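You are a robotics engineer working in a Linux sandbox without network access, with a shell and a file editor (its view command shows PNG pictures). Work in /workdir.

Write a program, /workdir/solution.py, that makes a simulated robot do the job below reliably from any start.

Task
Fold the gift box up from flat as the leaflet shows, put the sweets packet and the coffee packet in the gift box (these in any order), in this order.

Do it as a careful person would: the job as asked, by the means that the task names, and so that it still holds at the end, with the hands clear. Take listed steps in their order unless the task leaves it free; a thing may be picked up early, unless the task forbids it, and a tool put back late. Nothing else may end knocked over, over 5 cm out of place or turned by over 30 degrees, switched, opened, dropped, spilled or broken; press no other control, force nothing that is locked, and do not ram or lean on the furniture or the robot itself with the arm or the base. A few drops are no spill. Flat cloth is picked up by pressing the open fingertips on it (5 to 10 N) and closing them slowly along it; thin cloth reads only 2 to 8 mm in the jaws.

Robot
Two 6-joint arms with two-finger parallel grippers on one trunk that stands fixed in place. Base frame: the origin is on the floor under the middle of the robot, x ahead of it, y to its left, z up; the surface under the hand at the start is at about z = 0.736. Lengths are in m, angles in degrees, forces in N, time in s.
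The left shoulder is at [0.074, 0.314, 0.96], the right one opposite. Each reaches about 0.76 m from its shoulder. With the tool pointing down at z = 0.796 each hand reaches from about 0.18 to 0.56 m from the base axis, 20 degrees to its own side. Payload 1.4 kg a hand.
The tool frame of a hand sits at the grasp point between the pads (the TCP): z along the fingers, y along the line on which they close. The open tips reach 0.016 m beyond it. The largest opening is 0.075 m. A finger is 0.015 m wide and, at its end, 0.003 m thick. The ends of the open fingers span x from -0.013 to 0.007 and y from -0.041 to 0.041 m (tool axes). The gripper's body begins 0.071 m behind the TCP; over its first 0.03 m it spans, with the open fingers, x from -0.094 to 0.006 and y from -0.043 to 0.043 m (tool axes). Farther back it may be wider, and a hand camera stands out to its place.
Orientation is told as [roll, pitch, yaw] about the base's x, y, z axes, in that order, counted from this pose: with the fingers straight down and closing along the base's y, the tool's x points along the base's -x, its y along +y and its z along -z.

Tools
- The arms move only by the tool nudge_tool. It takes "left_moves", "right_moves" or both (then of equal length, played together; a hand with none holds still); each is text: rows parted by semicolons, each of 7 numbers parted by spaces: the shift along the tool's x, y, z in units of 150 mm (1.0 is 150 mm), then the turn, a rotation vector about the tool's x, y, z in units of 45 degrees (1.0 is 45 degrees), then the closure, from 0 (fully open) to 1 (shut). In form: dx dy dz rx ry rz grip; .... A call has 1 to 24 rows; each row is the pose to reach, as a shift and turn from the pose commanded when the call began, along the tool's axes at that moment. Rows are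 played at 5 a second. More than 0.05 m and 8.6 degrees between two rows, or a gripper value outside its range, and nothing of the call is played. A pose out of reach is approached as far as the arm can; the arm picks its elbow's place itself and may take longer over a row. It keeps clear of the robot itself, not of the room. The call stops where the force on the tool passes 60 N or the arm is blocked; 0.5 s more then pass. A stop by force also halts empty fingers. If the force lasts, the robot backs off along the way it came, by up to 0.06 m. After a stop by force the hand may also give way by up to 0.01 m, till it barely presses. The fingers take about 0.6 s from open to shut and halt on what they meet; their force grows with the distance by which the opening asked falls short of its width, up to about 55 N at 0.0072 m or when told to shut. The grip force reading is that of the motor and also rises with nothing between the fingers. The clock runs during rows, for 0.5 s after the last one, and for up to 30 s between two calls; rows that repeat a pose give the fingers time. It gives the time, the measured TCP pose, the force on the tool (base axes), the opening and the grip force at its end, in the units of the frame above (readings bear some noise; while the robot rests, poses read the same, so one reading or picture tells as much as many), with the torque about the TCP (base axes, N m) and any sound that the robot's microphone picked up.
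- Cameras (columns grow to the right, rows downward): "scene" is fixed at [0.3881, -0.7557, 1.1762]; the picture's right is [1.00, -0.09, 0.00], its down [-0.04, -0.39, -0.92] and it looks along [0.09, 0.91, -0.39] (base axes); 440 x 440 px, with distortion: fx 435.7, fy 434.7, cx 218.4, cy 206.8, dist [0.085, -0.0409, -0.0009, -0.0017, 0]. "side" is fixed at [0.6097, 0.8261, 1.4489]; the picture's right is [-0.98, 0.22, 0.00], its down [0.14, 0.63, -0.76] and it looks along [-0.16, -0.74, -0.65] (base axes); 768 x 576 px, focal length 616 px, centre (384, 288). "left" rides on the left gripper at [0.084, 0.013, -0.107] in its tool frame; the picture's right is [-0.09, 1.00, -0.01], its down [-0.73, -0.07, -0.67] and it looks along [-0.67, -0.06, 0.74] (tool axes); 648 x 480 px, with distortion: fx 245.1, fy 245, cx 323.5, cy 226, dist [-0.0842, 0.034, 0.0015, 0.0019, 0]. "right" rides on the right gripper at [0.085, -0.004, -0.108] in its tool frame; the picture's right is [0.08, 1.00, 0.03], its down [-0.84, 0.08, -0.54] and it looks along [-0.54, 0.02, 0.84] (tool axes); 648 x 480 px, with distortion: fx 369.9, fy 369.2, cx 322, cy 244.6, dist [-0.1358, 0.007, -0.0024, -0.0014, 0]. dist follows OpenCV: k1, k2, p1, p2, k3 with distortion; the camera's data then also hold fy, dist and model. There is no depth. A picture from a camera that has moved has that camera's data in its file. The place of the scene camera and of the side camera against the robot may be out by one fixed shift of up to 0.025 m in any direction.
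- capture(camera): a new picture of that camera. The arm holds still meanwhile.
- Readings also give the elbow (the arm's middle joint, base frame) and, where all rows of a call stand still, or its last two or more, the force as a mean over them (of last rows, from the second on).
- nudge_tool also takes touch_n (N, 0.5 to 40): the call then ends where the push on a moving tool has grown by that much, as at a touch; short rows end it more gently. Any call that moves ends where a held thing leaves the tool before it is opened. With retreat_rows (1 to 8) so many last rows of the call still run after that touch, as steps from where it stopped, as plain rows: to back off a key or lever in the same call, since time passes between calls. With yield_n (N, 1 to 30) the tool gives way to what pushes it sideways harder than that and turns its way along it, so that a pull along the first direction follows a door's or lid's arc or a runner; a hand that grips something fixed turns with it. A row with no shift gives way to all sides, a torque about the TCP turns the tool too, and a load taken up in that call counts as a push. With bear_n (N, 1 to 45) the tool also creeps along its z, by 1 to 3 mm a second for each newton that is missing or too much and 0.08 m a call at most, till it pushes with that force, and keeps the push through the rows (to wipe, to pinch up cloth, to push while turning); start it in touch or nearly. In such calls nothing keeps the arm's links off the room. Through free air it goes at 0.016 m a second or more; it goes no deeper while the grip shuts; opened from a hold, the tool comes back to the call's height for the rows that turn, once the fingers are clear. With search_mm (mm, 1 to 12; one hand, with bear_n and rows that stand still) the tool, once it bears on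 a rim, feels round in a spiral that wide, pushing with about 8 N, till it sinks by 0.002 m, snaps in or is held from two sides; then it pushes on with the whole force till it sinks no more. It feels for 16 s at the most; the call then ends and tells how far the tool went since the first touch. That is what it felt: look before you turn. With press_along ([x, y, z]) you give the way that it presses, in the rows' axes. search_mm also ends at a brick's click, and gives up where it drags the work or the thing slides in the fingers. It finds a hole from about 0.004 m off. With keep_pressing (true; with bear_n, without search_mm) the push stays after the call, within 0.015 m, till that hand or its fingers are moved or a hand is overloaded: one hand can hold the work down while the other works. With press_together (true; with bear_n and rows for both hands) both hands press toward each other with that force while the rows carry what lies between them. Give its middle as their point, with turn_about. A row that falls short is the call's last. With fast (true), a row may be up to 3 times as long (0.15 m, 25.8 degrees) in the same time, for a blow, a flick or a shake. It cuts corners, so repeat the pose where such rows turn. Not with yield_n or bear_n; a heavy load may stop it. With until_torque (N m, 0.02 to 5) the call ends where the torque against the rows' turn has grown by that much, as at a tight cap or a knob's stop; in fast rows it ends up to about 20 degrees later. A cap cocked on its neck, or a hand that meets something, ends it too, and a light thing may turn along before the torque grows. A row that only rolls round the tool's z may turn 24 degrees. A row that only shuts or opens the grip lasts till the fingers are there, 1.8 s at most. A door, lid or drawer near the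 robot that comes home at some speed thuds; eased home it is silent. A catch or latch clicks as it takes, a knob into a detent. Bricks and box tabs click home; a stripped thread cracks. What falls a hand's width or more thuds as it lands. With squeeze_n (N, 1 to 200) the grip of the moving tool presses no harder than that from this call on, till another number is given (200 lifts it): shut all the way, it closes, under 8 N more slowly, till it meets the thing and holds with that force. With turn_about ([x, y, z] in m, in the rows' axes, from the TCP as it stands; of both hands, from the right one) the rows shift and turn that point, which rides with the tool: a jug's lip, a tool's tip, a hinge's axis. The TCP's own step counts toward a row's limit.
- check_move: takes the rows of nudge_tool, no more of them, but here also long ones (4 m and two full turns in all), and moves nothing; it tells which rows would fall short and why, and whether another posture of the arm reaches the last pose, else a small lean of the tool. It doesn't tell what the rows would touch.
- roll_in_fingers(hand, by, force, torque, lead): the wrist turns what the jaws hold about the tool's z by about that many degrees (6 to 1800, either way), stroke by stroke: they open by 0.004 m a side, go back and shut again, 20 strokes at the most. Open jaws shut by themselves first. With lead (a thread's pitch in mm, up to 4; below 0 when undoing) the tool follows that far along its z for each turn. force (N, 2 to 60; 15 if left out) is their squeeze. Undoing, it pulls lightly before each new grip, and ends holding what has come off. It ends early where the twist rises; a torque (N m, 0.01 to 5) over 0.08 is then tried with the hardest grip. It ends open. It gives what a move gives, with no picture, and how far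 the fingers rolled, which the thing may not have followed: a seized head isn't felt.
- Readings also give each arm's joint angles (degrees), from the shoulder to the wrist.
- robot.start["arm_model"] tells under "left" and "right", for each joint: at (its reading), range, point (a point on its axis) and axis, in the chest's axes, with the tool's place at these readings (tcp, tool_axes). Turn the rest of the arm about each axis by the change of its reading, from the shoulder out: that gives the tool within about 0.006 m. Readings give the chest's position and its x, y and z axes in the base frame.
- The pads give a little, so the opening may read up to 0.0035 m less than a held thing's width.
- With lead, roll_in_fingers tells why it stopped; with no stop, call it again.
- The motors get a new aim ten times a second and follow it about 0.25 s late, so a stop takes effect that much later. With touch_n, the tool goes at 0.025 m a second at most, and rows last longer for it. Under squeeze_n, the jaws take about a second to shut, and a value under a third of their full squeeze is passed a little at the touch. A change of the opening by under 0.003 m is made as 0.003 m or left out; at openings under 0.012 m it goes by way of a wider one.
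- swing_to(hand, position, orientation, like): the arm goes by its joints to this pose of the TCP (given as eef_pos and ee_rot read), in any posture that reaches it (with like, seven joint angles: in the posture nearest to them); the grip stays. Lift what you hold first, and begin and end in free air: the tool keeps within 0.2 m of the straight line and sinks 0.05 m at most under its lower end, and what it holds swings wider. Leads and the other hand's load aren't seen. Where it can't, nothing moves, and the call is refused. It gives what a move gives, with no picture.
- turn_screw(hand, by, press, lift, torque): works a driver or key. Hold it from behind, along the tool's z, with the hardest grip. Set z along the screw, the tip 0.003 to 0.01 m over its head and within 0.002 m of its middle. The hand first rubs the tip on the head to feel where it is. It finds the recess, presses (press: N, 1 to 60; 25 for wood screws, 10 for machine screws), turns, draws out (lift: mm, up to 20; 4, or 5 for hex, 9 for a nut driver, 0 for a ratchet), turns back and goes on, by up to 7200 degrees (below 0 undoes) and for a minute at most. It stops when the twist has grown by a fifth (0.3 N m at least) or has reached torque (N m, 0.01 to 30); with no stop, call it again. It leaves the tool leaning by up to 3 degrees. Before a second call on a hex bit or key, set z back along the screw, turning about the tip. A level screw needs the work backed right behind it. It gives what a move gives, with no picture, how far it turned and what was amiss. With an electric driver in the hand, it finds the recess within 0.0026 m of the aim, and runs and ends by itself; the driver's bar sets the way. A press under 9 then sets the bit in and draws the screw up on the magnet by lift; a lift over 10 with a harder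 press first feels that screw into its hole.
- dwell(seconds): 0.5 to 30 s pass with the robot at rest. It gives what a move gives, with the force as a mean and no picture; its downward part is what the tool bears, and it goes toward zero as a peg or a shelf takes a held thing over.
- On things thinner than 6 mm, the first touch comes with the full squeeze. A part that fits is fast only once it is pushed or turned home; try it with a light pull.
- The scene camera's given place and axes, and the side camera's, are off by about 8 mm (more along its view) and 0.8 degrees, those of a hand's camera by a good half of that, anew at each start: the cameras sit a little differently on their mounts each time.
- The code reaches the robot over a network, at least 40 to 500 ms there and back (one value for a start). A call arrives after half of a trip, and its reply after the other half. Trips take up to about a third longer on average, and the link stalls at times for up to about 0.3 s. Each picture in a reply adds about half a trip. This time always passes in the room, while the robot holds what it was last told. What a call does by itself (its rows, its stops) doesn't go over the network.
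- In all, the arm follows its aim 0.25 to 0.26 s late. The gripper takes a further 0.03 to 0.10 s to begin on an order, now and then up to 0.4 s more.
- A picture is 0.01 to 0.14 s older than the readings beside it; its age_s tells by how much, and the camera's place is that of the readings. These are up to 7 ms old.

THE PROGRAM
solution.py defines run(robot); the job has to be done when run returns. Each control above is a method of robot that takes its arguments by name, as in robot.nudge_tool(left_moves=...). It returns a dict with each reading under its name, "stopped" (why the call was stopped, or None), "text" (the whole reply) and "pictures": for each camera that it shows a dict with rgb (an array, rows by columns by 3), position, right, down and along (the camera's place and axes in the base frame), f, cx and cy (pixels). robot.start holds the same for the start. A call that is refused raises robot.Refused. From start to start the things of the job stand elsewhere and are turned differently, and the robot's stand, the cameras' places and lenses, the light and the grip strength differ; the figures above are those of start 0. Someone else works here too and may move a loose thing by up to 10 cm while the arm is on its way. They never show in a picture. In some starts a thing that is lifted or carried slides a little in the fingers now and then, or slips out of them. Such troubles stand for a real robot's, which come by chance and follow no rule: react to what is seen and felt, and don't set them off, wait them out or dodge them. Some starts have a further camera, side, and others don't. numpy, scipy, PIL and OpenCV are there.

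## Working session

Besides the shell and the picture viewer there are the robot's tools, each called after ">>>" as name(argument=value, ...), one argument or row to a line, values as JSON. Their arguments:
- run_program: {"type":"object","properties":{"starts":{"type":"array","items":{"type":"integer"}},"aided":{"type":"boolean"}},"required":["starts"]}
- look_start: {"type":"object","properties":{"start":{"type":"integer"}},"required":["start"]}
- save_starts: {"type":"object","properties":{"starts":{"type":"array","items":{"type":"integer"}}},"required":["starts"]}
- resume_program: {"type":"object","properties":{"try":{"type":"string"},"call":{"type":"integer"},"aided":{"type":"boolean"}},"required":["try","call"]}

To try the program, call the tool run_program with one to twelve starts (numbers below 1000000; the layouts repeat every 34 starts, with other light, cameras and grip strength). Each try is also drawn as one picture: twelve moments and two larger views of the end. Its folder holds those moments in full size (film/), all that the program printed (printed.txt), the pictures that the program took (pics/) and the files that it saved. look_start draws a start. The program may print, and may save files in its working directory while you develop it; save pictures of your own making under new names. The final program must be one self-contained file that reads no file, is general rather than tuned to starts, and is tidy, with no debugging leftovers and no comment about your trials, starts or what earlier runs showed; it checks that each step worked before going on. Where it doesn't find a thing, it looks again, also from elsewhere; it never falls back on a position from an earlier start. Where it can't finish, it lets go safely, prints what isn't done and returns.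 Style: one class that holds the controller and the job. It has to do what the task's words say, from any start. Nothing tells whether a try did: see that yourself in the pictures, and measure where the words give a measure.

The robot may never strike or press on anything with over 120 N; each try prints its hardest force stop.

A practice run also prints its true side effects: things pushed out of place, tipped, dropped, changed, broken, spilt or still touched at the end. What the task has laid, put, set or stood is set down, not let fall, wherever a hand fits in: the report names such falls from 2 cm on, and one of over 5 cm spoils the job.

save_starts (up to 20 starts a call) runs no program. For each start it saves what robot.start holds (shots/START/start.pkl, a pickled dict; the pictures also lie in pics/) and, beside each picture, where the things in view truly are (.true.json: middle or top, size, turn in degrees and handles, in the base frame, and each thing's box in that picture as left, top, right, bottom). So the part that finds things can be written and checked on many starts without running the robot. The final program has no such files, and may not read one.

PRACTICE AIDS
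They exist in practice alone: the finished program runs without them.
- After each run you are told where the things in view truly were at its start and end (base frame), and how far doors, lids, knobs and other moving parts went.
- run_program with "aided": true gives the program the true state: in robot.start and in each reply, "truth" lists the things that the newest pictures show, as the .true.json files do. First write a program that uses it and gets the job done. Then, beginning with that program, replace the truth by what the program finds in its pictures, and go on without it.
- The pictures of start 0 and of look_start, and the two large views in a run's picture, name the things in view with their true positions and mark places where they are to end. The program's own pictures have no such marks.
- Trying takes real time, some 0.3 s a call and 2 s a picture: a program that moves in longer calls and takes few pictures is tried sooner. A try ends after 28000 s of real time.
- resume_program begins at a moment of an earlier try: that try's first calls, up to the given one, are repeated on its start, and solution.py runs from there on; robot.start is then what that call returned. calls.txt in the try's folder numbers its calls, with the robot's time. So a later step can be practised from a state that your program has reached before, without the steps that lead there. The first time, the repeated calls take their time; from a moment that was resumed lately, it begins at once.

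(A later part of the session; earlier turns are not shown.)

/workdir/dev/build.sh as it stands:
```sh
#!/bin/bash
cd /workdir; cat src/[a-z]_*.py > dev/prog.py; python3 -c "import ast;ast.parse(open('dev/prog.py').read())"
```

View /workdir/tmp/m.png

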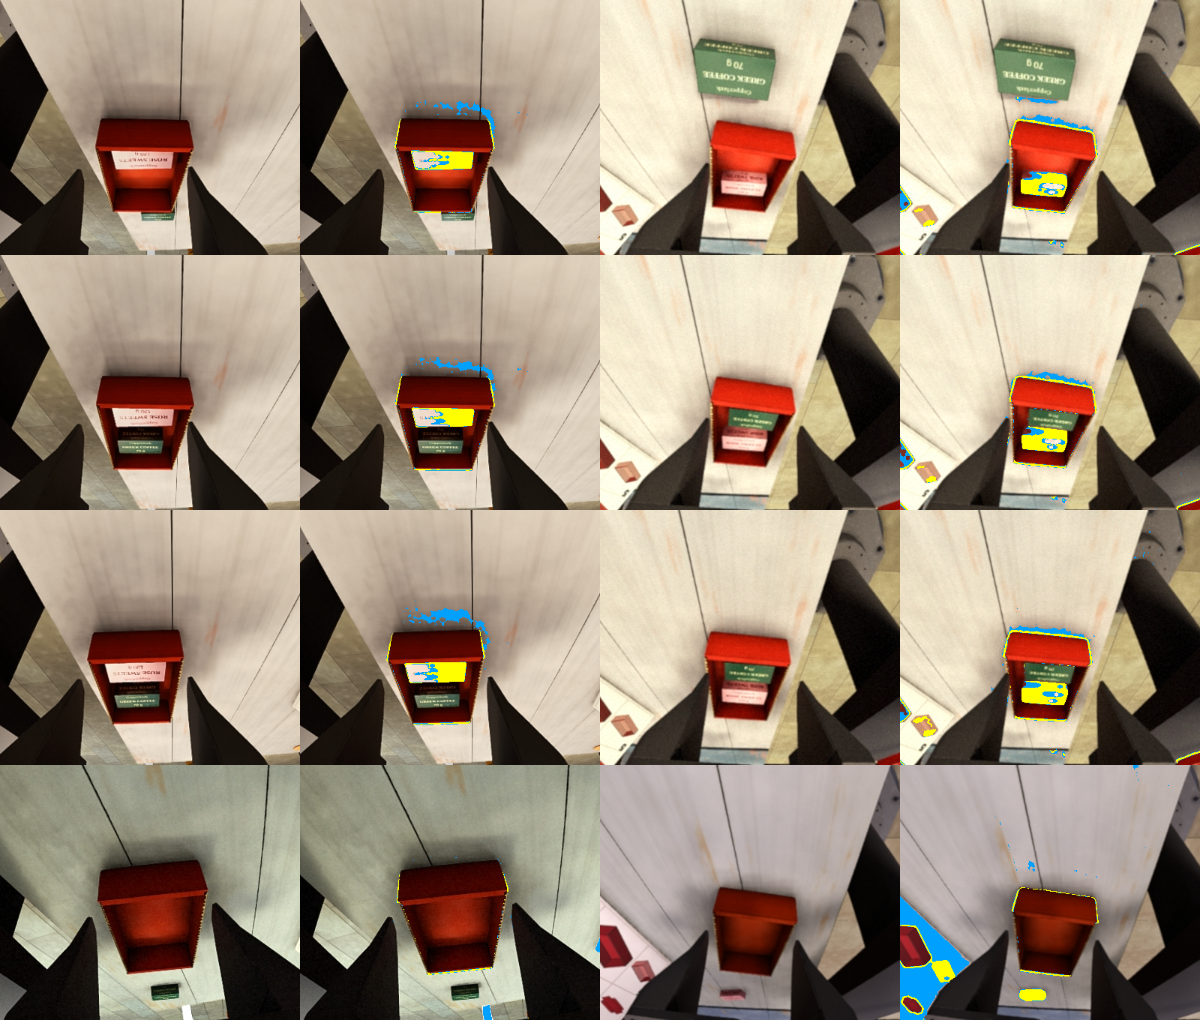

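```bash
cd /workdir && ls && cat dev/cfg.py && cat dev/final.sh && wc -l src/*.py && cat src/c_sight.py
```

```text
dev
pics
runs
shots
solution.py
src
start0
tmp
NOSIDE=lambda n:False
TRUTH=False
STOP=None
SNAP=()
EXP='repack'
GO_ON=False
DEC=1
POS='sweets'
#!/bin/bash
# builds the standalone solution.py
cd /workdir; dev/build.sh; grep -v '^\s*self\.note(' dev/prog.py > solution.py; python3 -c "import ast;ast.parse(open('solution.py').read())"; python3 -m pyflakes solution.py 2>/dev/null; wc -l solution.py; awk 'length>120{print FILENAME":"FNR": "length}' solution.py
  241 src/a_base.py
  282 src/b_arms.py
  335 src/c_sight.py
  335 src/d_setup.py
  362 src/e_fold.py
   88 src/f_job.py
 1643 total
    # ---------------------------------------------------------------- the estimate

    def table(self):
        return self.state[SLOT["table"]][0]

    def angle(self, *crease):
        return self.state[SLOT[crease]][0]

    def place(self):
        """The x, y and yaw of the box."""
        return self.state[SLOT["box"]]

    def on_table(self, place):
        return pose((place[0], place[1], self.table()), rot(place[2] * Z))

    def assume(self, name, value, spread):
        """Replaces what is known of a quantity."""
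        slot = SLOT[name]
        self.state[slot] = value
        self.covariance[slot] = self.covariance[:, slot] = 0
        self.covariance[slot, slot] = np.square(spread)

    def doubt(self, creases, likely, possible):
        """Notes that some creases have been worked on: the next look tries all their possible angles."""
        if not self.is_locked(creases[0]):
            self.doubts[tuple(creases)] = possible
            for crease, angle in zip(creases, likely):
                self.assume(crease, angle, 30)

    def is_locked(self, crease):
        """The tabs of an end hold its own creases, and those of the long walls."""
        return bool(self.locked) if crease[0] == "wall" else crease[-1] in self.locked

    def note_locked(self, side):
        self.locked.add(side)
        self.doubts = {creases: angles for creases, angles in self.doubts.items() if not self.is_locked(creases[0])}
        for crease in filter(self.is_locked, CREASES):
            self.assume(crease, {"top": 83, "inner": 96}.get(crease[0], 89), 1)

    def panel_frames(self):
        """The frame of each panel, and the twists by which the estimated quantities move it."""
        box = self.on_table(self.place())
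        twists = np.zeros((len(self.state), 6))
        twists[SLOT["box"]] = slide_twists(X), slide_twists(Y), turn_twists(box[:3, 3], Z)
        twists[SLOT["table"]] = slide_twists(Z)
        found = {"floor": (box, twists)}
        for name, panel in list(PANELS.items())[1:]:
            frame, twists = found[panel.parent][0], found[panel.parent][1].copy()
            twists[SLOT[name]] = turn_twists(carry(frame, panel.point), frame[:3, :3] @ panel.axis)
            found[name] = frame @ hinged(panel.point, panel.axis * self.angle(*name)), twists
        return [np.array(part) for part in zip(*found.values())]

    def camera(self, view):
        """The true frame of a view's camera, and the twists by which the estimated quantities move it."""
        frame, twists = view.frame, np.zeros((len(self.state), 6))
        if view.name in SIDES:
            joints = view.joints + self.offsets(view.name) + self.state[SLOT["play", view.name]]
            tool, joint_twists = self.forward(view.name, joints)
            frame = tool @ self.arms[view.name].camera
            twists[SLOT["offsets", view.name]] = twists[SLOT["play", view.name]] = joint_twists
        shift, turn = self.state[SLOT["mount", view.name]].reshape(2, 3)
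        frame = frame @ pose(shift, rot(turn))
        axes = frame[:3, :3].T
        twists[SLOT["mount", view.name]] = *slide_twists(axes), *turn_twists(frame[:3, 3], axes)
        return frame, twists

    def update(self, prior, findings, reach):
        """One robust least-squares step from the prior state; gives the covariance that goes with it."""
        slopes, errors, spreads = (np.concatenate([getattr(finding, name) for finding in findings])
                                   for name in ("slopes", "errors", "spreads"))
        weighted = slopes.T / (spreads ** 2 * (1 + (errors / (reach / 4 + spreads / 4)) ** 2))
        known = np.linalg.inv(self.covariance)
        covariance = np.linalg.inv(known + weighted @ slopes)
        self.state += covariance @ (weighted @ errors - known @ (self.state - prior))
        return (covariance + covariance.T) / 2

    # ---------------------------------------------------------------- pictures

    def capture(self, name):
        camera = SIDE_NAME.get(name, name)
        return self.view(name, self.listen(self.robot.capture(camera=camera))["pictures"][camera])

    def view(self, name, picture):
        """The lens and place of a picture, and maps of its colours relative to the grey of the table."""
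        view = SimpleNamespace(
            name=name, tips=None, distortion=picture.get("dist", np.zeros(5)),
            focal=np.array([picture["f"], picture.get("fy", picture["f"])]),
            centre=np.array([picture["cx"], picture["cy"]]),
            frame=pose_from_axes(picture["position"], [picture[axis] for axis in ("right", "down", "along")]))
        if name in SIDES:
            tool = view.frame @ inverse(self.arms[name].camera)
            view.joints = self.backward(name, tool, self.read_joints(name), 0)[0]
        rgb = cv2.GaussianBlur(np.float32(picture["rgb"]), (0, 0), 0.7)
        if name not in SIDES:
            self.black_out_arms(view, rgb)
        grid = np.array([list(product(range(300, 600, 10), range(-450, 450, 10), [self.table()]))])
        greys = sample(rgb, project(view, self.camera(view)[0], grid))[0]
        greys = greys[(greys[:, 0] < 1.35 * greys[:, 1]) & (greys[:, 1] > 45)]
        if len(greys) > 60:
            self.whites[name] = np.median(greys[greys[:, 1] > 0.6 * np.percentile(greys[:, 1], 80)], axis=0)
        red, green, blue = np.moveaxis(rgb / self.whites.get(name, 150), -1, 0)
        view.light = np.maximum(red, green)
        view.chroma = red - green
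        view.tones = np.log(green + 0.15), 4.5 * np.log((red + 0.15) / (blue + 0.15))
        redness = view.chroma / (red + green + 0.12)
        blueness = (blue - green) / (blue + green + 0.12)
        lit = view.light > 0.3

        def evidence(mask):
            return np.float32(np.where(mask, 1, -1 * lit))

        def patches(mask):
            return cv2.morphologyEx(np.uint8(mask), cv2.MORPH_CLOSE, disc(2))

        rosy = (blueness > -2.4 * redness ** 2 - 0.008) & (blueness < 1.4 * redness) & (red > 0.4)
        washed_out = (red > 1.18) & (redness > 0) & (redness + blueness > 0)
        pink = rosy & (redness > 0.055) & (redness < 0.3)
        maybe_pink = (rosy & (redness > 0.033) | washed_out) & (redness < 0.37)
        bottle_green = (redness < -0.015) & (blueness < 0.04) & (redness + blueness < -0.06)
        view.colours = {"box": evidence(redness > 0.29),
                        "sweets": (evidence(patches(pink)) + evidence(patches(maybe_pink))) / 2,
                        "coffee": evidence(patches(bottle_green))}
        around = disc(4 if name in SIDES else 2)
        closed = cv2.morphologyEx(redness, cv2.MORPH_CLOSE, around)
        brighter = cv2.morphologyEx(green, cv2.MORPH_TOPHAT, around) / (green + 0.05)
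        view.cuts = np.minimum((closed - redness) / (np.abs(closed) + 0.05), brighter) * (closed > 0.29)
        if name in SIDES and self.table_edge is None:
            view.tips = self.find_fingertips(view)
        return view

    def black_out_arms(self, view, rgb):
        """Darkens the arms' links in a fixed camera's picture, so that they do not pass for table."""
        camera = self.camera(view)[0]
        for side in SIDES:
            tool, (_, shoulder, elbow, wrist, *_), axes = self.skeleton(side, self.read_joints(side))
            forearm = elbow + FOREARM_OFFSET * np.cross(unit(wrist - elbow), axes[2])
            links = np.linspace((shoulder, forearm, wrist), (elbow, wrist, carry(tool, -80 * Z)), 12)
            for point in np.vstack(links[1:-1]):
                radius = 42 * view.focal[0] / max(100, carry(inverse(camera), point)[2])
                cv2.circle(rgb, np.int32(project(view, camera, point)).tolist(), int(radius), 0, -1)

    def find_fingertips(self, view):
        """The pixels of the two dark, open fingertips in a hand's picture."""
        mount = self.arms[view.name].camera
        size = int(view.focal[0] * 0.14)
        tips = []
        for left, top in np.int32(project(view, mount, TIP_CORNERS) - size):
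            window = view.light[max(top, 0):top + 3 * size, max(left, 0):left + 2 * size]
            if window.shape != (3 * size, 2 * size):
                return None
            dark, bright = np.percentile(window[2 * size:], 15), np.percentile(window[:size // 2], 30)
            mask = cv2.morphologyEx(np.uint8(window < (dark + bright) / 2), cv2.MORPH_OPEN, np.ones((3, 3)))
            count, labels, stats, _ = cv2.connectedComponentsWithStats(mask)
            if count < 2 or bright < dark + 0.25:
                return None
            rows, columns = np.nonzero(labels == 1 + stats[1:, cv2.CC_STAT_AREA].argmax())
            if rows.min() < 3:
                return None
            tips.append((left + columns[rows <= rows.min() + 2].mean(), top + rows.min() - 0.5))
        return np.array(tips)

    @staticmethod
    def point_finding(view, camera, points, pixels, twists, spread):
        """How far some points lie from the pixels at which they were seen."""
        shown = project(view, camera, points)
        slopes = np.stack([project(view, camera, points + axis) - shown for axis in (X, Y, Z)], -1).reshape(-1, 3)
        good = (length(slopes) > 0) & (length(slopes) < 100) & (pixels.ravel() > -1000)
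        return SimpleNamespace(slopes=(wrenches(np.repeat(points, 2, axis=0), unit(slopes)) @ twists.T)[good],
                               errors=(pixels - shown).ravel()[good] / length(slopes[good]),
                               spreads=np.full(good.sum(), spread))

    def fingertip_finding(self, view):
        camera, twists = self.camera(view)
        slot = SLOT["mount", view.name]
        shift, turn = self.state[slot].reshape(2, 3)
        tool = camera @ inverse(self.arms[view.name].camera @ pose(shift, rot(turn)))
        twists[np.setdiff1d(range(len(twists)), slot)] = 0
        return self.point_finding(view, camera, carry(tool, TIP_CORNERS), view.tips, -twists, 1.5)

    def edge_finding(self, view, reach, skipped=()):
        """How far the visible rims of the box lie from the picture's edges.

        Against the table a rim shows as a step out of the red, against other card as the light line
        of its cut edge.
        """
        frames, twists = self.panel_frames()
        camera, camera_twists = self.camera(view)
        eye = camera[:3, 3]
        turns = frames[RIM.panel, :3, :3]
        points = np.einsum("nij,nj->ni", turns, RIM.place) + frames[RIM.panel, :3, 3]
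        along, normal, sight = np.einsum("nij,nj->ni", turns, RIM.along), turns[:, :, 2], unit(eye - points)
        front = np.sign(np.sum(normal * sight, axis=1, keepdims=True))
        outward = unit(np.cross(along, sight)) * front
        distance = length(eye - points)
        beside = points + outward * np.maximum(4.5, 3 * distance / view.focal[0])[:, None]
        backed = np.isfinite(self.first_hit(frames, eye, beside))
        cut_shows = RIM.cut & (np.sum(np.cross(along, normal) * sight, axis=1) > 0.3)
        trusted = np.array([not set(panel.creases) & set(skipped) for panel in PANELS.values()])
        used = (self.first_hit(frames, eye, points) > distance - 2.5) & (cut_shows | ~backed) & trusted[RIM.panel]
        points = points + CARD / 2 * normal * front * ~backed[:, None]

        pixels = project(view, camera, points)
        direction = project(view, camera, points + outward) - pixels
        scale = np.clip(length(direction), 0.1, 5)
        span = int(min(2 * reach * scale.max(), 90)) + 3
        steps = np.arange(-span, span + 1) / 2

        def profile(image, shift=0):
            return sample(image, pixels[:, None] + unit(direction)[:, None] * (steps + shift)[:, None])

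        colour = view.colours["box"]
        fall = (profile(view.chroma, -1) - profile(view.chroma, 1)) / (np.abs(profile(view.chroma, -3)) + 0.05)
        fall *= (profile(colour, -3) > 0.5) & (profile(colour, 3) < -0.5)
        share = np.abs(steps) / np.maximum(reach * scale, 1.5)[:, None]
        response = np.where(backed[:, None], profile(view.cuts), fall / 2) * (share <= 1) * (1 - 0.3 * share)
        found = used & (response.max(axis=1) > 0.1)
        in_sight = (np.abs(profile(colour, -3) * profile(colour, 3)) > 0.2)[:, span]
        missed = used & ~found & in_sight
        slopes = np.einsum("nk,nsk->ns", wrenches(points, outward)[found], twists[RIM.panel[found]] - camera_twists)
        return SimpleNamespace(slopes=slopes, errors=(steps[response.argmax(axis=1)] / scale)[found],
                               spreads=3 * np.hypot(0.6 / scale[found], 0.7),
                               found=found.sum(), missed=np.where(backed, 0.3, 1)[missed].sum())

    @staticmethod
    def first_hit(frames, eye, points):
        """How far rays from an eye toward some points go until they meet a panel."""
        nearest, rays = np.full(len(points), np.inf), unit(points - eye)
        for frame, panel in zip(frames, PANELS.values()):
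            start, ways = carry(inverse(frame), eye), rays @ frame[:3, :3]
            distance = (CARD / 2 - start[2]) / (ways[:, 2] + 1e-12)
            inward = np.cross(Z, np.roll(panel.corners, -1, axis=0) - panel.corners)
            inside = ((start + ways * distance[:, None]) @ inward.T >= np.sum(panel.corners * inward, axis=1)).all(1)
            nearest = np.where(inside & (distance > 0), np.minimum(nearest, distance), nearest)
        return nearest

    def match(self, views, colour, solids, guess, span, turn_span, cell=4):
        """The place near a guess at which a thing best covers its colour, and how well (1 for each view)."""
        extent = length(np.vstack(solids)).max()
        size, shifts = int((extent + 120) / cell), int(span / cell)
        steps = np.arange(-size - shifts, size + shifts + 1) * cell
        grid = np.concatenate(np.meshgrid(guess[0] + steps, guess[1] + steps, self.table()), axis=-1)
        cameras = [self.camera(view)[0] for view in views]
        maps = [sample(view.colours[colour], project(view, camera, grid)) for view, camera in zip(views, cameras)]
        best, best_score = guess, -np.inf
        for yaw in guess[2] + np.linspace(-turn_span, turn_span, 2 * int(turn_span * RAD * extent / cell / 3.5) + 3):
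            scores = 0
            for camera, evidence in zip(cameras, maps):
                eye, stencil = camera[:3, 3], np.zeros((2 * size + 1,) * 2, np.float32)
                for solid in solids:
                    rays = carry(self.on_table((*guess[:2], yaw)), solid) - eye
                    shadow = eye + rays * (self.table() - eye[2]) / np.minimum(rays[:, 2:], -20)
                    corners = np.int32(((shadow[:, :2] - guess[:2]) / cell + size) * 16)
                    cv2.fillConvexPoly(stencil, cv2.convexHull(corners), 1, shift=4)
                stencil = 2 * stencil - cv2.dilate(stencil, disc(extent / 7 / cell))
                scores = scores + cv2.matchTemplate(evidence, stencil / np.abs(stencil).sum(), cv2.TM_CCORR)
            _, score, _, cells = cv2.minMaxLoc(scores)
            if score > best_score:
                best, best_score = np.r_[guess[:2] + (np.array(cells) - shifts) * cell, yaw], score
        return best, best_score

    def match_box(self, views, span, turn_span):
        frames = self.panel_frames()[0]
        solids = [carry(inverse(frames[0]) @ frame, panel.corners) for frame, panel in zip(frames, PANELS.values())]
        return self.match(views, "box", solids, self.place(), span, turn_span)

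    def locate_box(self, span=120, turn_span=24, aligning=False):
        """Fits the estimate to the newest views, and tells what share of the box's rims they show.

        While the cameras are still being aligned, each view is first searched by itself.
        """
        for side in SIDES:
            self.assume(("play", side), 0, FIRST_SPREAD[SLOT["play", side]])
        for crease in CREASES:
            self.covariance[SLOT[crease], SLOT[crease]] += 9 * (self.angle(*crease) > 3 and not self.is_locked(crease))
        self.assume("box", self.match_box(self.views, span, turn_span)[0], (50, 50, 20))
        prior = self.state.copy()

        def refine(reach, skipped=()):
            edges = [self.edge_finding(view, reach, skipped) for view in self.views]
            tips = [self.fingertip_finding(view) for view in self.views if view.tips is not None]
            return self.update(prior, edges + tips, reach)

        def tally(slot=None, angles=None):
            if slot is not None:
                self.state[slot] = angles
            edges = [self.edge_finding(view, 3) for view in self.views]
            return np.sum([(finding.found, finding.missed) for finding in edges], axis=0)

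        if aligning:
            self.update(prior, [self.outline_finding(view) for view in self.views], 200)
            for reach in (24, 18, 14):
                refine(reach)
        for reach in (10, 7):
            refine(reach, sum(self.doubts, ()))
        for creases, possible in self.doubts.items():
            slot = np.concatenate([SLOT[crease] for crease in creases])
            self.state[slot] = prior[slot] = max(possible, key=lambda angles: tally(slot, angles) @ (1, -1))
        self.doubts = {}
        self.covariance = [refine(reach) for reach in (6, 4, 3)][-1]
        found, missed = tally()
        return found / (found + missed + 10)

    def outline_finding(self, view):
        """How far the blank lies from where one view alone shows it."""
        seen, score = self.match_box([view], 100, 10)
        camera, camera_twists = self.camera(view)
        frames, twists = self.panel_frames()
        corners = PANELS["floor"].corners
        return self.point_finding(view, camera, carry(frames[0], corners),
                                  project(view, camera, carry(self.on_table(seen), corners)),
                                  twists[0] - camera_twists, 4 if score > 0.3 else 100)

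    def locate_table_edge(self, nearest, farthest):
        """Finds the line along the table across which its colour changes most: how clearly, its x, its slope."""
        xs, ys = np.meshgrid(np.arange(nearest - 4, farthest + 4, 2), np.arange(-500, 500, 8))
        lines = []
        for slope in np.arange(-0.22, 0.22, 0.01):
            grid, scores = np.dstack([xs + slope * ys, ys, np.full(xs.shape, self.table())]), 0
            for view in self.views:
                pixels = project(view, self.camera(view)[0], grid)
                tones = np.dstack([cv2.medianBlur(sample(tone, pixels), 5) for tone in view.tones])
                table, no_card = sample(view.colours["box"] < 0, pixels), sample(view.colours["box"] < 1, pixels)
                step = np.clip(length(tones[:, 4:] - tones[:, :-4]) - 0.1, 0, 0.3)
                scores = scores + np.mean(step * table[:, 4:] * no_card[:, :-4], axis=0)
            scores = np.convolve(scores, np.ones(3) / 3, "same")
            lines.append((scores.max(), xs[0, 2 + scores.argmax()], slope))
        return max(lines)

    def locate_packet(self, name, views, guess, span):
        """Where the views show a packet best, and how well."""
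        solid = np.array(list(product((-0.5, 0.5), (-0.5, 0.5), (0, 1)))) * PACKETS[name]
        rough = self.match(views, name, [solid], np.array(guess, float), span, 90)[0]
        closer = self.match(views, name, [solid], rough, 24, 90, cell=2)[0]
        return self.match(views, name, [solid], closer, 6, 9, cell=1)
```

```bash
cd /workdir && cat src/a_base.py src/b_arms.py
```

```text
"""Folds the flat gift box up and puts the sweets packet and the coffee packet into it.

Lengths are in mm, angles in degrees and forces in N. The box frame lies on the table under the
middle of the box's floor: x runs across the box away from the robot, y along it to the left.
A side (of the box, and the hand that works there) is LEFT or RIGHT, a long wall is NEAR or FAR.
"""
import re
from itertools import product
from types import SimpleNamespace

import cv2
import numpy as np
from scipy.spatial.transform import Rotation

LEFT, RIGHT = SIDES = 1, -1
NEAR, FAR = WALLS = -1, 1
SIDE_NAME = {LEFT: "left", RIGHT: "right"}
WALL_NAME = {NEAR: "near", FAR: "far"}
X, Y, Z = np.eye(3)
RAD = np.pi / 180

# The arms: what each joint yields to a load, and how far it trails its aim by friction.
MOVING_JOINTS = [0, 1, 3, 4, 5, 6]
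STIFFNESS = np.array([80, 80, 80, 20, 10, 10]) * 1000 * RAD ** 2
TRAIL_UP = np.array([0.42, 1.0, 0.95, 1.3, 1.22, 1.0])
TRAIL_DOWN = -np.array([0.42, 1.65, 1.05, 1.5, 1.25, 1.1])
LARGEST_LEAD = 165, 32
FOREARM_OFFSET = 60
OPEN, JAW_STRIDE = 75, 3
TIP = 16 * Z
TIP_CORNERS = np.array([(5.5, -39.5, 14.5), (5.5, 39.5, 14.5)])
TABLE_HEIGHT = 736

# The blank: where its creases lie, and how far its flaps reach.
CARD = 3
WALL_CREASE, WALL_HEIGHT = 66.5, 58.5
EAR_CREASE = 104.8
END_CREASE, END_HEIGHT, END_TOP = 108.3, 58, 6.7

# Ways to pry a flat wall up, taken in turn after each slip: how far outside its edge the finger lands,
# how far the hand tilts toward that finger, and the effort, from 0 for ordinary card to 1 for stiff, slippery card.
PRIES = (6, 2.2, 0), (9, 1.7, 0.3), (6, 1.5, 1), (9, 0.8, 1), (6, 2.8, 0.6), (8, 1.2, 0.9)

PACKETS = {"sweets": (95, 50, 30), "coffee": (86, 48, 34)}
LIGHT_GRIP, FIRMER_GRIP = 3.8, 4.5


def sin(angle):
    return np.sin(angle * RAD)


def cos(angle):
    return np.cos(angle * RAD)


def tan(angle):
    return np.tan(angle * RAD)


def length(vectors):
    return np.linalg.norm(vectors, axis=-1)


def unit(vectors):
    return vectors / (length(vectors)[..., None] + 1e-12)


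def rot(vector):
    """The matrix of a turn about a vector, by as many degrees as it is long."""
    return cv2.Rodrigues(np.asarray(vector, float) * RAD)[0]


def rot_vector(turn):
    return Rotation.from_matrix(turn).as_rotvec(degrees=True)


def pose(place, turn=np.eye(3)):
    frame = np.eye(4)
    frame[:3, :3], frame[:3, 3] = turn, place
    return frame


def pose_from_axes(metres, axes):
    left, _, right = np.linalg.svd(np.transpose(axes))
    return pose(np.multiply(metres, 1000), left @ right)


def inverse(frame):
    return pose(-frame[:3, :3].T @ frame[:3, 3], frame[:3, :3].T)


def carry(frame, points):
    return np.asarray(points) @ frame[:3, :3].T + frame[:3, 3]


def hinged(point, vector):
    """The motion of a turn about a line through a point."""
    turn = rot(vector)
    return pose(point - turn @ point, turn)


def difference(first, second):
    """Shift and turn from one pose to another, in the axes of the first."""
    change = inverse(first) @ second
    return change[:3, 3], rot_vector(change[:3, :3])


def between(first, second, share):
    shift, turn = difference(first, second)
    return first @ pose(shift * share, rot(turn * share))


def slide_twists(axes):
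    return np.hstack([axes, np.zeros_like(axes)])


def turn_twists(points, axes):
    return np.hstack([np.cross(points, axes), axes]) * RAD


def wrenches(points, forces):
    """Forces at points, in the form whose product with a twist is the work done along it."""
    return np.hstack([forces, np.cross(points, forces)])


def facing(yaw, pitch=0):
    """A tool orientation: fingers down, then pitched away from the hand's camera."""
    return rot(yaw * Z) @ rot(-pitch * Y) @ np.diag([-1.0, 1, -1])


def across(side, pitch=20):
    """The orientation in which a hand's jaws close across the box, its camera on its own side."""
    return facing(-side * 90, pitch)


def fingertip(finger, opening):
    return TIP + finger * opening / 2 * Y


def key(place, turn, opening=None, force=(0, 0, 0), point=TIP):
    """A way point: a point of the tool at a place, where it pushes with a force."""
    return SimpleNamespace(pose=pose(place - turn @ point, turn), opening=opening,
                           force=np.array(force, float), point=point)


def changed(original, **changes):
    return SimpleNamespace(**{**vars(original), **changes})


def raised(way_point, height, **changes):
    """A way point moved straight up, without its push."""
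    return changed(way_point, pose=pose(height * Z) @ way_point.pose, force=0 * Z, **changes)


def blank_panels():
    """The panels of the flat blank, each with its outline and the crease to its parent."""
    panels = {}

    def add(name, parent, point, axis, outline, mirror):
        corners = cv2.convexHull(np.float32(outline) * np.float32(mirror))[:, 0]
        panels[name] = SimpleNamespace(
            parent=parent, point=point + CARD / 2 * Z, axis=axis,
            corners=np.c_[corners, np.full(len(corners), CARD / 2)],
            creases=panels[parent].creases + [name] if parent else [])

    def strip(start, end, half_width, end_half_width):
        return [(-half_width, start), (half_width, start), (end_half_width, end), (-end_half_width, end)]

    add("floor", None, 0 * Z, Z, strip(-END_CREASE, END_CREASE, WALL_CREASE, WALL_CREASE), (1, 1))
    for wall in WALLS:
        outline = list(product((WALL_CREASE, WALL_CREASE + WALL_HEIGHT), (-105.5, 105.5)))
        add(("wall", wall), "floor", wall * WALL_CREASE * X, -wall * Y, outline, (wall, 1))
        for side in SIDES:
            outline = [(70, 105), (123, 105), (120.5, 144), (107, 168), (70, 168)]
            add(("ear", wall, side), ("wall", wall), side * EAR_CREASE * Y, side * X, outline, (wall, side))
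    for side in SIDES:
        parent, start = "floor", END_CREASE
        for part, size, widths in (("outer", END_HEIGHT, (67.5, 67.5)), ("top", END_TOP, (64, 64)),
                                   ("inner", 57.5, (64, 61.5))):
            add((part, side), parent, side * start * Y, side * X, strip(start, start + size, *widths), (1, side))
            parent, start = (part, side), start + size
    return panels


def rim_points(panels, spacing=7):
    """Points along the rims of all panels, with their directions and whether the card is cut there."""
    rows = []
    for index, (name, panel) in enumerate(panels.items()):
        creases = [other for other in panels.values() if other is panel or other.parent == name]
        for start, end in zip(panel.corners, np.roll(panel.corners, -1, axis=0)):
            count = int(length(end - start) / spacing)
            cut = all(length(np.cross((start + end) / 2 - crease.point, crease.axis)) > 2 for crease in creases)
            rows += [(start + (end - start) * (i + 0.5) / count, unit(end - start), index, cut)
                     for i in range(count)]
    place, along, panel, cut = map(np.array, zip(*rows))
    return SimpleNamespace(place=place, along=along, panel=panel, cut=cut)


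def estimate_layout(panels):
    """Where each estimated quantity lies in the state vector, and how uncertain it is at first."""
    spreads = {"box": [100, 100, 30], "table": [8]}
    spreads.update({name: [0.3] for name, panel in panels.items() if panel.parent})
    for side in SIDES:
        spreads["mount", side] = [3.5, 3.5, 6] + [0.45] * 3
        spreads["offsets", side] = [0.8, 0.8, 1.2, 2.2, 2, 2]
        spreads["play", side] = [0.22, 0.18, 0.22, 0.3, 0.3, 0.3]
    for camera in ("scene", "side"):
        spreads["mount", camera] = [16] * 3 + [0.8] * 3
    ends = np.cumsum([len(spread) for spread in spreads.values()])
    slots = {name: np.arange(end - len(spread), end) for (name, spread), end in zip(spreads.items(), ends)}
    return slots, np.concatenate(list(spreads.values()))


PANELS = blank_panels()
CREASES = list(PANELS)[1:]
RIM = rim_points(PANELS)
SLOT, FIRST_SPREAD = estimate_layout(PANELS)


def project(view, camera, points):
    """The pixels of points for a camera frame; points out of the lens's field land far outside."""
    x, y, depth = np.moveaxis(carry(inverse(camera), points), -1, 0)
    x, y = x / np.maximum(depth, 1), y / np.maximum(depth, 1)
    k1, k2, p1, p2, k3 = view.distortion
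    r2 = x * x + y * y
    gain = 1 + k1 * r2 + k2 * r2 ** 2 + k3 * r2 ** 3
    bent = np.stack([x * gain + 2 * p1 * x * y + p2 * (r2 + 2 * x * x),
                     y * gain + 2 * p2 * x * y + p1 * (r2 + 2 * y * y)], axis=-1)
    in_field = (depth > 10) & (r2 < 3.5) & (1 + 3 * k1 * r2 + 5 * k2 * r2 ** 2 > 0.15)
    return np.where(in_field[..., None], view.centre + view.focal * bent, -1000)


def sample(image, pixels):
    """The values of an image on a two-dimensional array of pixels; zero outside it."""
    return cv2.remap(np.asarray(image, np.float32), pixels.astype(np.float32), None, cv2.INTER_LINEAR)


def disc(radius):
    return cv2.getStructuringElement(cv2.MORPH_ELLIPSE, (2 * int(radius) + 1,) * 2)


class GiftBoxPacker:
    """The controller of both arms, the estimate of what lies where, and the job."""

    def __init__(self, robot):
        self.robot = robot
        self.reading = robot.start
        self.arms = {side: self.describe_arm(side) for side in SIDES}
        self.fixed_cameras = [name for name in ("scene", "side") if name in robot.start["pictures"]]
        self.state = np.zeros(len(FIRST_SPREAD))
        self.state[SLOT["table"]] = TABLE_HEIGHT
        self.covariance = np.diag(FIRST_SPREAD ** 2)
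        self.whites = {}
        self.doubts = {}
        self.views = []
        self.packets = {}
        self.table_edge = None
        self.holder = None
        self.anchor = None
        self.slips = dict.fromkeys(SIDES, 0)
        self.firmness = dict.fromkeys(PACKETS, LIGHT_GRIP)
        self.carried = None
        self.packed = set()
        self.clicks = 0
        self.locked = set()
        for side in SIDES:
            self.take_up_reading(side)

    # ---------------------------------------------------------------- kinematics

    def describe_arm(self, side):
        model = self.robot.start["arm_model"][SIDE_NAME[side]]
        picture = self.robot.start["pictures"][SIDE_NAME[side]]
        chest = np.array(self.robot.start["chest position"])
        angles, limits, points, axes = (np.array(model[name], float)[MOVING_JOINTS]
                                        for name in ("at", "range", "point", "axis"))
        camera = pose_from_axes(picture["position"], [picture[name] for name in ("right", "down", "along")])
        return SimpleNamespace(angles=angles, limits=limits.T, points=(points + chest) * 1000, axes=unit(axes),
                               tool=pose_from_axes(model["tcp"] + chest, model["tool_axes"]),
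                               camera=inverse(self.read_pose(side)) @ camera,
                               bias=np.zeros(6), trail=np.zeros(6), opening=OPEN)

    def skeleton(self, side, joints):
        """The tool pose at these joint angles, and a point and the axis of each joint."""
        arm = self.arms[side]
        frame, points, axes = np.eye(4), [], []
        for point, axis, angle in zip(arm.points, arm.axes, joints - arm.angles):
            points.append(carry(frame, point))
            axes.append(frame[:3, :3] @ axis)
            frame = frame @ hinged(point, axis * angle)
        return frame @ arm.tool, points, axes

    def forward(self, side, joints):
        """The tool pose at these joint angles, and the twist of each joint."""
        tool, points, axes = self.skeleton(side, joints)
        return tool, turn_twists(points, axes)

    def backward(self, side, goal, joints, margin=3):
        """The joint angles near the given ones that come closest to a pose, and by how much they miss."""
        low, high = self.arms[side].limits + np.outer((1, -1), (1, 1, 4, 1, 1, 1)) * margin
        joints = np.clip(joints, low, high)
        for _ in range(40):
            tool, twists = self.forward(side, joints)
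            error = np.r_[goal[:3, 3] - tool[:3, 3], rot_vector(goal[:3, :3] @ tool[:3, :3].T)]
            slope = np.hstack([twists[:, :3] + np.cross(twists[:, 3:], tool[:3, 3]), twists[:, 3:] / RAD])
            damping = 5e-4 * (1 + length(error) ** 1.5) * np.eye(6)
            step = np.linalg.solve(slope @ slope.T + damping, slope @ error)
            slope[(joints <= low) & (step < 0) | (joints >= high) & (step > 0)] = 0
            step = np.linalg.solve(slope @ slope.T + damping, slope @ error)
            if np.abs(step).max() < 0.002:
                break
            joints = np.clip(joints + step * min(1, 23 / np.abs(step).max()), low, high)
        return joints, length(error)

    def posture(self, side, goal):
        """Like backward, from the postures in which the arm works over the table."""
        options = []
        for wrist in (0, -90, 90):
            options.append(self.backward(side, goal, np.array([-side * 25, 50, 50, 30, 90, wrist])))
            if options[-1][1] < 0.2:
                break
        return min(options, key=lambda option: option[1])

    def reaches(self, side, *way_points):
        return all(self.posture(side, way_point.pose)[1] < 1 for way_point in way_points)

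    def leaning(self, side, turn, places, point=TIP):
        """An orientation, leant outward by as little as lets the hand reach all these places."""
        outward = unit((places[0] - self.arms[side].points[0]) * (1, 1, 0))
        for lean in range(0, 61, 6):
            leant = rot(lean * np.cross(outward, Z)) @ turn
            if self.reaches(side, *(key(place + 12 * outward, leant, point=point) for place in places)):
                return leant
        raise RuntimeError(f"the {SIDE_NAME[side]} hand does not reach that far")

    def read(self, side, quantity):
        return np.array(self.reading[f"{SIDE_NAME[side]}_{quantity}"], float)

    def read_pose(self, side):
        turn = Rotation.from_euler("xyz", self.read(side, "ee_rot"), degrees=True).as_matrix()
        return pose(self.read(side, "eef_pos") * 1000, turn @ facing(0))

    def read_joints(self, side):
        return self.backward(side, self.read_pose(side), self.read(side, "joint angles")[MOVING_JOINTS], 0)[0]

    def width(self, side):
        return float(self.read(side, "width")) * 1000

    def squeeze(self, side):
        return float(self.read(side, "grasp_force"))

    def offsets(self, side):
        """What has to be added to an arm's joint readings to give the true angles."""
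        return self.state[SLOT["offsets", side]]

    def tool(self, side):
        """Where the tool truly is."""
        return self.forward(side, self.read_joints(side) + self.offsets(side))[0]

    def aim(self, side, **changes):
        """The way point that a hand was last sent to."""
        arm = self.arms[side]
        last = SimpleNamespace(pose=self.forward(side, arm.goal + self.offsets(side))[0],
                               opening=arm.opening, force=arm.force, point=arm.point)
        return changed(last, **changes)

    def last_order(self, side):
        return self.aim(side, pose=self.forward(side, self.arms[side].motors)[0])

    def lag(self, side):
        return carry(self.aim(side).pose, TIP) - carry(self.tool(side), TIP)

    # ---------------------------------------------------------------- motion

    def take_up_reading(self, side):
        """Goes on from where an arm is, when it is not known how far its last order was played."""
        arm = self.arms[side]
        arm.goal = self.read_joints(side)
        arm.motors = arm.goal + arm.bias + 0.7 * arm.trail
        arm.push, arm.force, arm.point = np.zeros(6), 0 * Z, TIP

    def plan(self, side, way_points):
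        """Motor aims that lead the joints by their friction and by what the wanted push bends them."""
        arm = changed(self.arms[side])
        reached = self.read_joints(side) + arm.push
        arm.trail = np.clip(arm.motors - arm.bias - reached, TRAIL_DOWN, TRAIL_UP)
        orders = [self.last_order(side)]
        for way_point in way_points:
            joints, miss = self.backward(side, way_point.pose, arm.goal + self.offsets(side))
            if miss > 20:
                raise RuntimeError(f"a pose is out of the {SIDE_NAME[side]} arm's reach")
            tool, twists = self.forward(side, joints)
            arm.goal = joints - self.offsets(side)
            arm.opening, arm.force, arm.point = way_point.opening, way_point.force, way_point.point
            arm.push = twists @ wrenches(carry(tool, arm.point), arm.force) / STIFFNESS
            arm.push /= max(1, *length(difference(tool, self.forward(side, joints + arm.push)[0])) / LARGEST_LEAD)
            travel = arm.goal + arm.push - reached
            moving = np.abs(travel) > 0.08
            arm.trail = np.where(moving, np.where(travel > 0, TRAIL_UP, TRAIL_DOWN), arm.trail)
            reached = reached + travel * moving
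            arm.motors = np.clip(arm.goal + arm.push + arm.trail + arm.bias, *(arm.limits + [[0.6], [-0.6]]))
            orders.append(changed(way_point, pose=self.forward(side, arm.motors)[0]))
        return arm, orders

    @staticmethod
    def subdivide(paths, step, turn_step, force_step):
        """Cuts the legs of both hands' paths into equally many short pieces."""
        pieces = {side: [] for side in paths}
        for leg in range(max(map(len, paths.values())) - 1):
            legs = {side: (path + path[-1:] * (leg + 2))[leg:leg + 2] for side, path in paths.items()}
            count = max(np.max(length([*difference(start.pose, end.pose), end.force - start.force])
                               / (step, turn_step, force_step)) for start, end in legs.values())
            for (side, (start, end)), share in product(legs.items(), np.linspace(0, 1, int(count) + 2)[1:]):
                pieces[side].append(SimpleNamespace(
                    pose=between(start.pose, end.pose, share),
                    **{name: (1 - share) * getattr(start, name) + share * getattr(end, name)
                       for name in ("opening", "force", "point")}))
        return pieces

    def move_both(self, paths, step=25, turn_step=6, force_step=4, hold=0, free=False, **options):
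        """Leads the hands through their way points; a free move teaches what the joints fall short by."""
        whole = {side: [self.aim(side)] for side in paths}
        for side, path in paths.items():
            for way_point in path:
                kept = way_point.opening is None
                whole[side].append(changed(way_point, opening=whole[side][-1].opening) if kept else way_point)
        before = {side: self.read_joints(side) for side in paths}
        plans = {side: self.plan(side, pieces)
                 for side, pieces in self.subdivide(whole, step, turn_step, force_step).items()}
        self.arms.update({side: arm for side, (arm, _) in plans.items()})
        self.play({side: orders + orders[-1:] * hold for side, (_, orders) in plans.items()}, options)
        for side in paths if free else ():
            arm, joints = self.arms[side], self.read_joints(side)
            arm.bias = arm.bias + 0.7 * np.clip(arm.goal - joints, -1.7, 1.7) * (np.abs(joints - before[side]) > 0.3)

    def play(self, orders, options):
        """Sends motor aims to the robot, the first of each hand being the one that it holds now."""
        rows = {side: orders[side][:1] + pieces for side, pieces in self.subdivide(orders, 48, 8.3, np.inf).items()}
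        while max(map(len, rows.values())) > 1:
            moves = {f"{SIDE_NAME[side]}_moves": "; ".join(self.row_text(path[0], row) for row in path[1:25])
                     for side, path in rows.items()}
            try:
                self.reading = self.listen(self.robot.nudge_tool(**moves, **options))
                trouble = "would meet" in self.reading["text"] and "the robot is in its own way"
            except self.robot.Refused as refusal:
                trouble = f"a move was refused: {refusal}"
            if trouble:
                for side in rows:
                    self.take_up_reading(side)
                raise RuntimeError(trouble)
            if self.reading["stopped"]:
                self.handle_stop(rows)
                break
            rows = {side: path[24:] for side, path in rows.items()}

    def handle_stop(self, rows):
        """A stop takes both arms' aims back. If a flap has merely come off a finger, they are sent again."""
        lost_touch = re.search(r"row (\d+).*left the tool", self.reading["stopped"])
        if not lost_touch or self.carried is not None:
            for side in SIDES:
                self.take_up_reading(side)
                self.arms[side].motors = self.arms[side].goal
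            raise RuntimeError(self.reading["stopped"])
        rest = {side: [self.last_order(side)] for side in SIDES}
        rest.update({side: path[min(int(lost_touch[1]), len(path) - 1):] for side, path in rows.items()})
        self.play({side: [changed(path[0], pose=self.read_pose(side)), *path] for side, path in rest.items()}, {})

    def listen(self, reply):
        self.clicks += reply["text"].partition("heard:")[2].partition("\n")[0].count("click")
        return reply

    @staticmethod
    def row_text(origin, order):
        shift, turn = difference(origin.pose, order.pose)
        numbers = *(shift / 150), *(turn / 45), np.clip(1 - order.opening / OPEN, 0, 1)
        return " ".join(f"{number:.5f}" for number in numbers)

    def move(self, side, *way_points, **options):
        self.move_both({side: way_points}, **options)

    def travel(self, goals):
        """Through free air: the fingertips go straight, the wrists turn as their joints allow."""
        paths = {}
        for side, goal in goals.items():
            joints = self.arms[side].goal + self.offsets(side), self.posture(side, goal.pose)[0]
            tips = carry(self.aim(side).pose, TIP), carry(goal.pose, TIP)
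            paths[side] = [key(tip, self.forward(side, angles)[0][:3, :3], goal.opening)
                           for tip, angles in zip(np.linspace(*tips, 6)[1:-1], np.linspace(*joints, 6)[1:-1])]
            paths[side].append(goal)
        self.move_both(paths, step=40, turn_step=8, hold=1, squeeze_n=200)

    def grip(self, side, opening, **options):
        """Opens or shuts the jaws, and waits until they have come to rest."""
        for _ in range(8):
            before = self.width(side)
            self.move(side, self.aim(side, opening=opening), hold=2, **options)
            if min(abs(self.width(side) - before), abs(self.width(side) - opening)) < 1.5:
                break

    def creep_jaws(self, side, opening):
        """Moves the jaws slowly while the arm stands quite still, and tells how hard they then squeeze."""
        self.arms[side].opening = opening
        self.play({side: [self.last_order(side)] * 4}, {"squeeze_n": 1})
        return self.squeeze(side)

    def rise(self, side, height, **changes):
        """Takes the fingertips straight up to a height over the table, if they are lower."""
        missing = self.table() + height - carry(self.aim(side).pose, TIP)[2]
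        self.move(side, raised(self.aim(side), max(missing, 0), **changes))

    def synchronise(self, side):
        """Gives an arm in free air an absolute aim, which the later relative moves count from."""
        arm = self.arms[side]
        joints = self.read_joints(side)
        goal = self.forward(side, joints)[0]
        angles = Rotation.from_matrix(goal[:3, :3] @ facing(0)).as_euler("xyz", degrees=True)
        try:
            self.reading = self.listen(self.robot.swing_to(
                hand=SIDE_NAME[side], position=(goal[:3, 3] / 1000).tolist(), orientation=angles.tolist()))
        except self.robot.Refused:
            return
        arm.goal, arm.motors, arm.bias = joints, joints, np.zeros(6)
```

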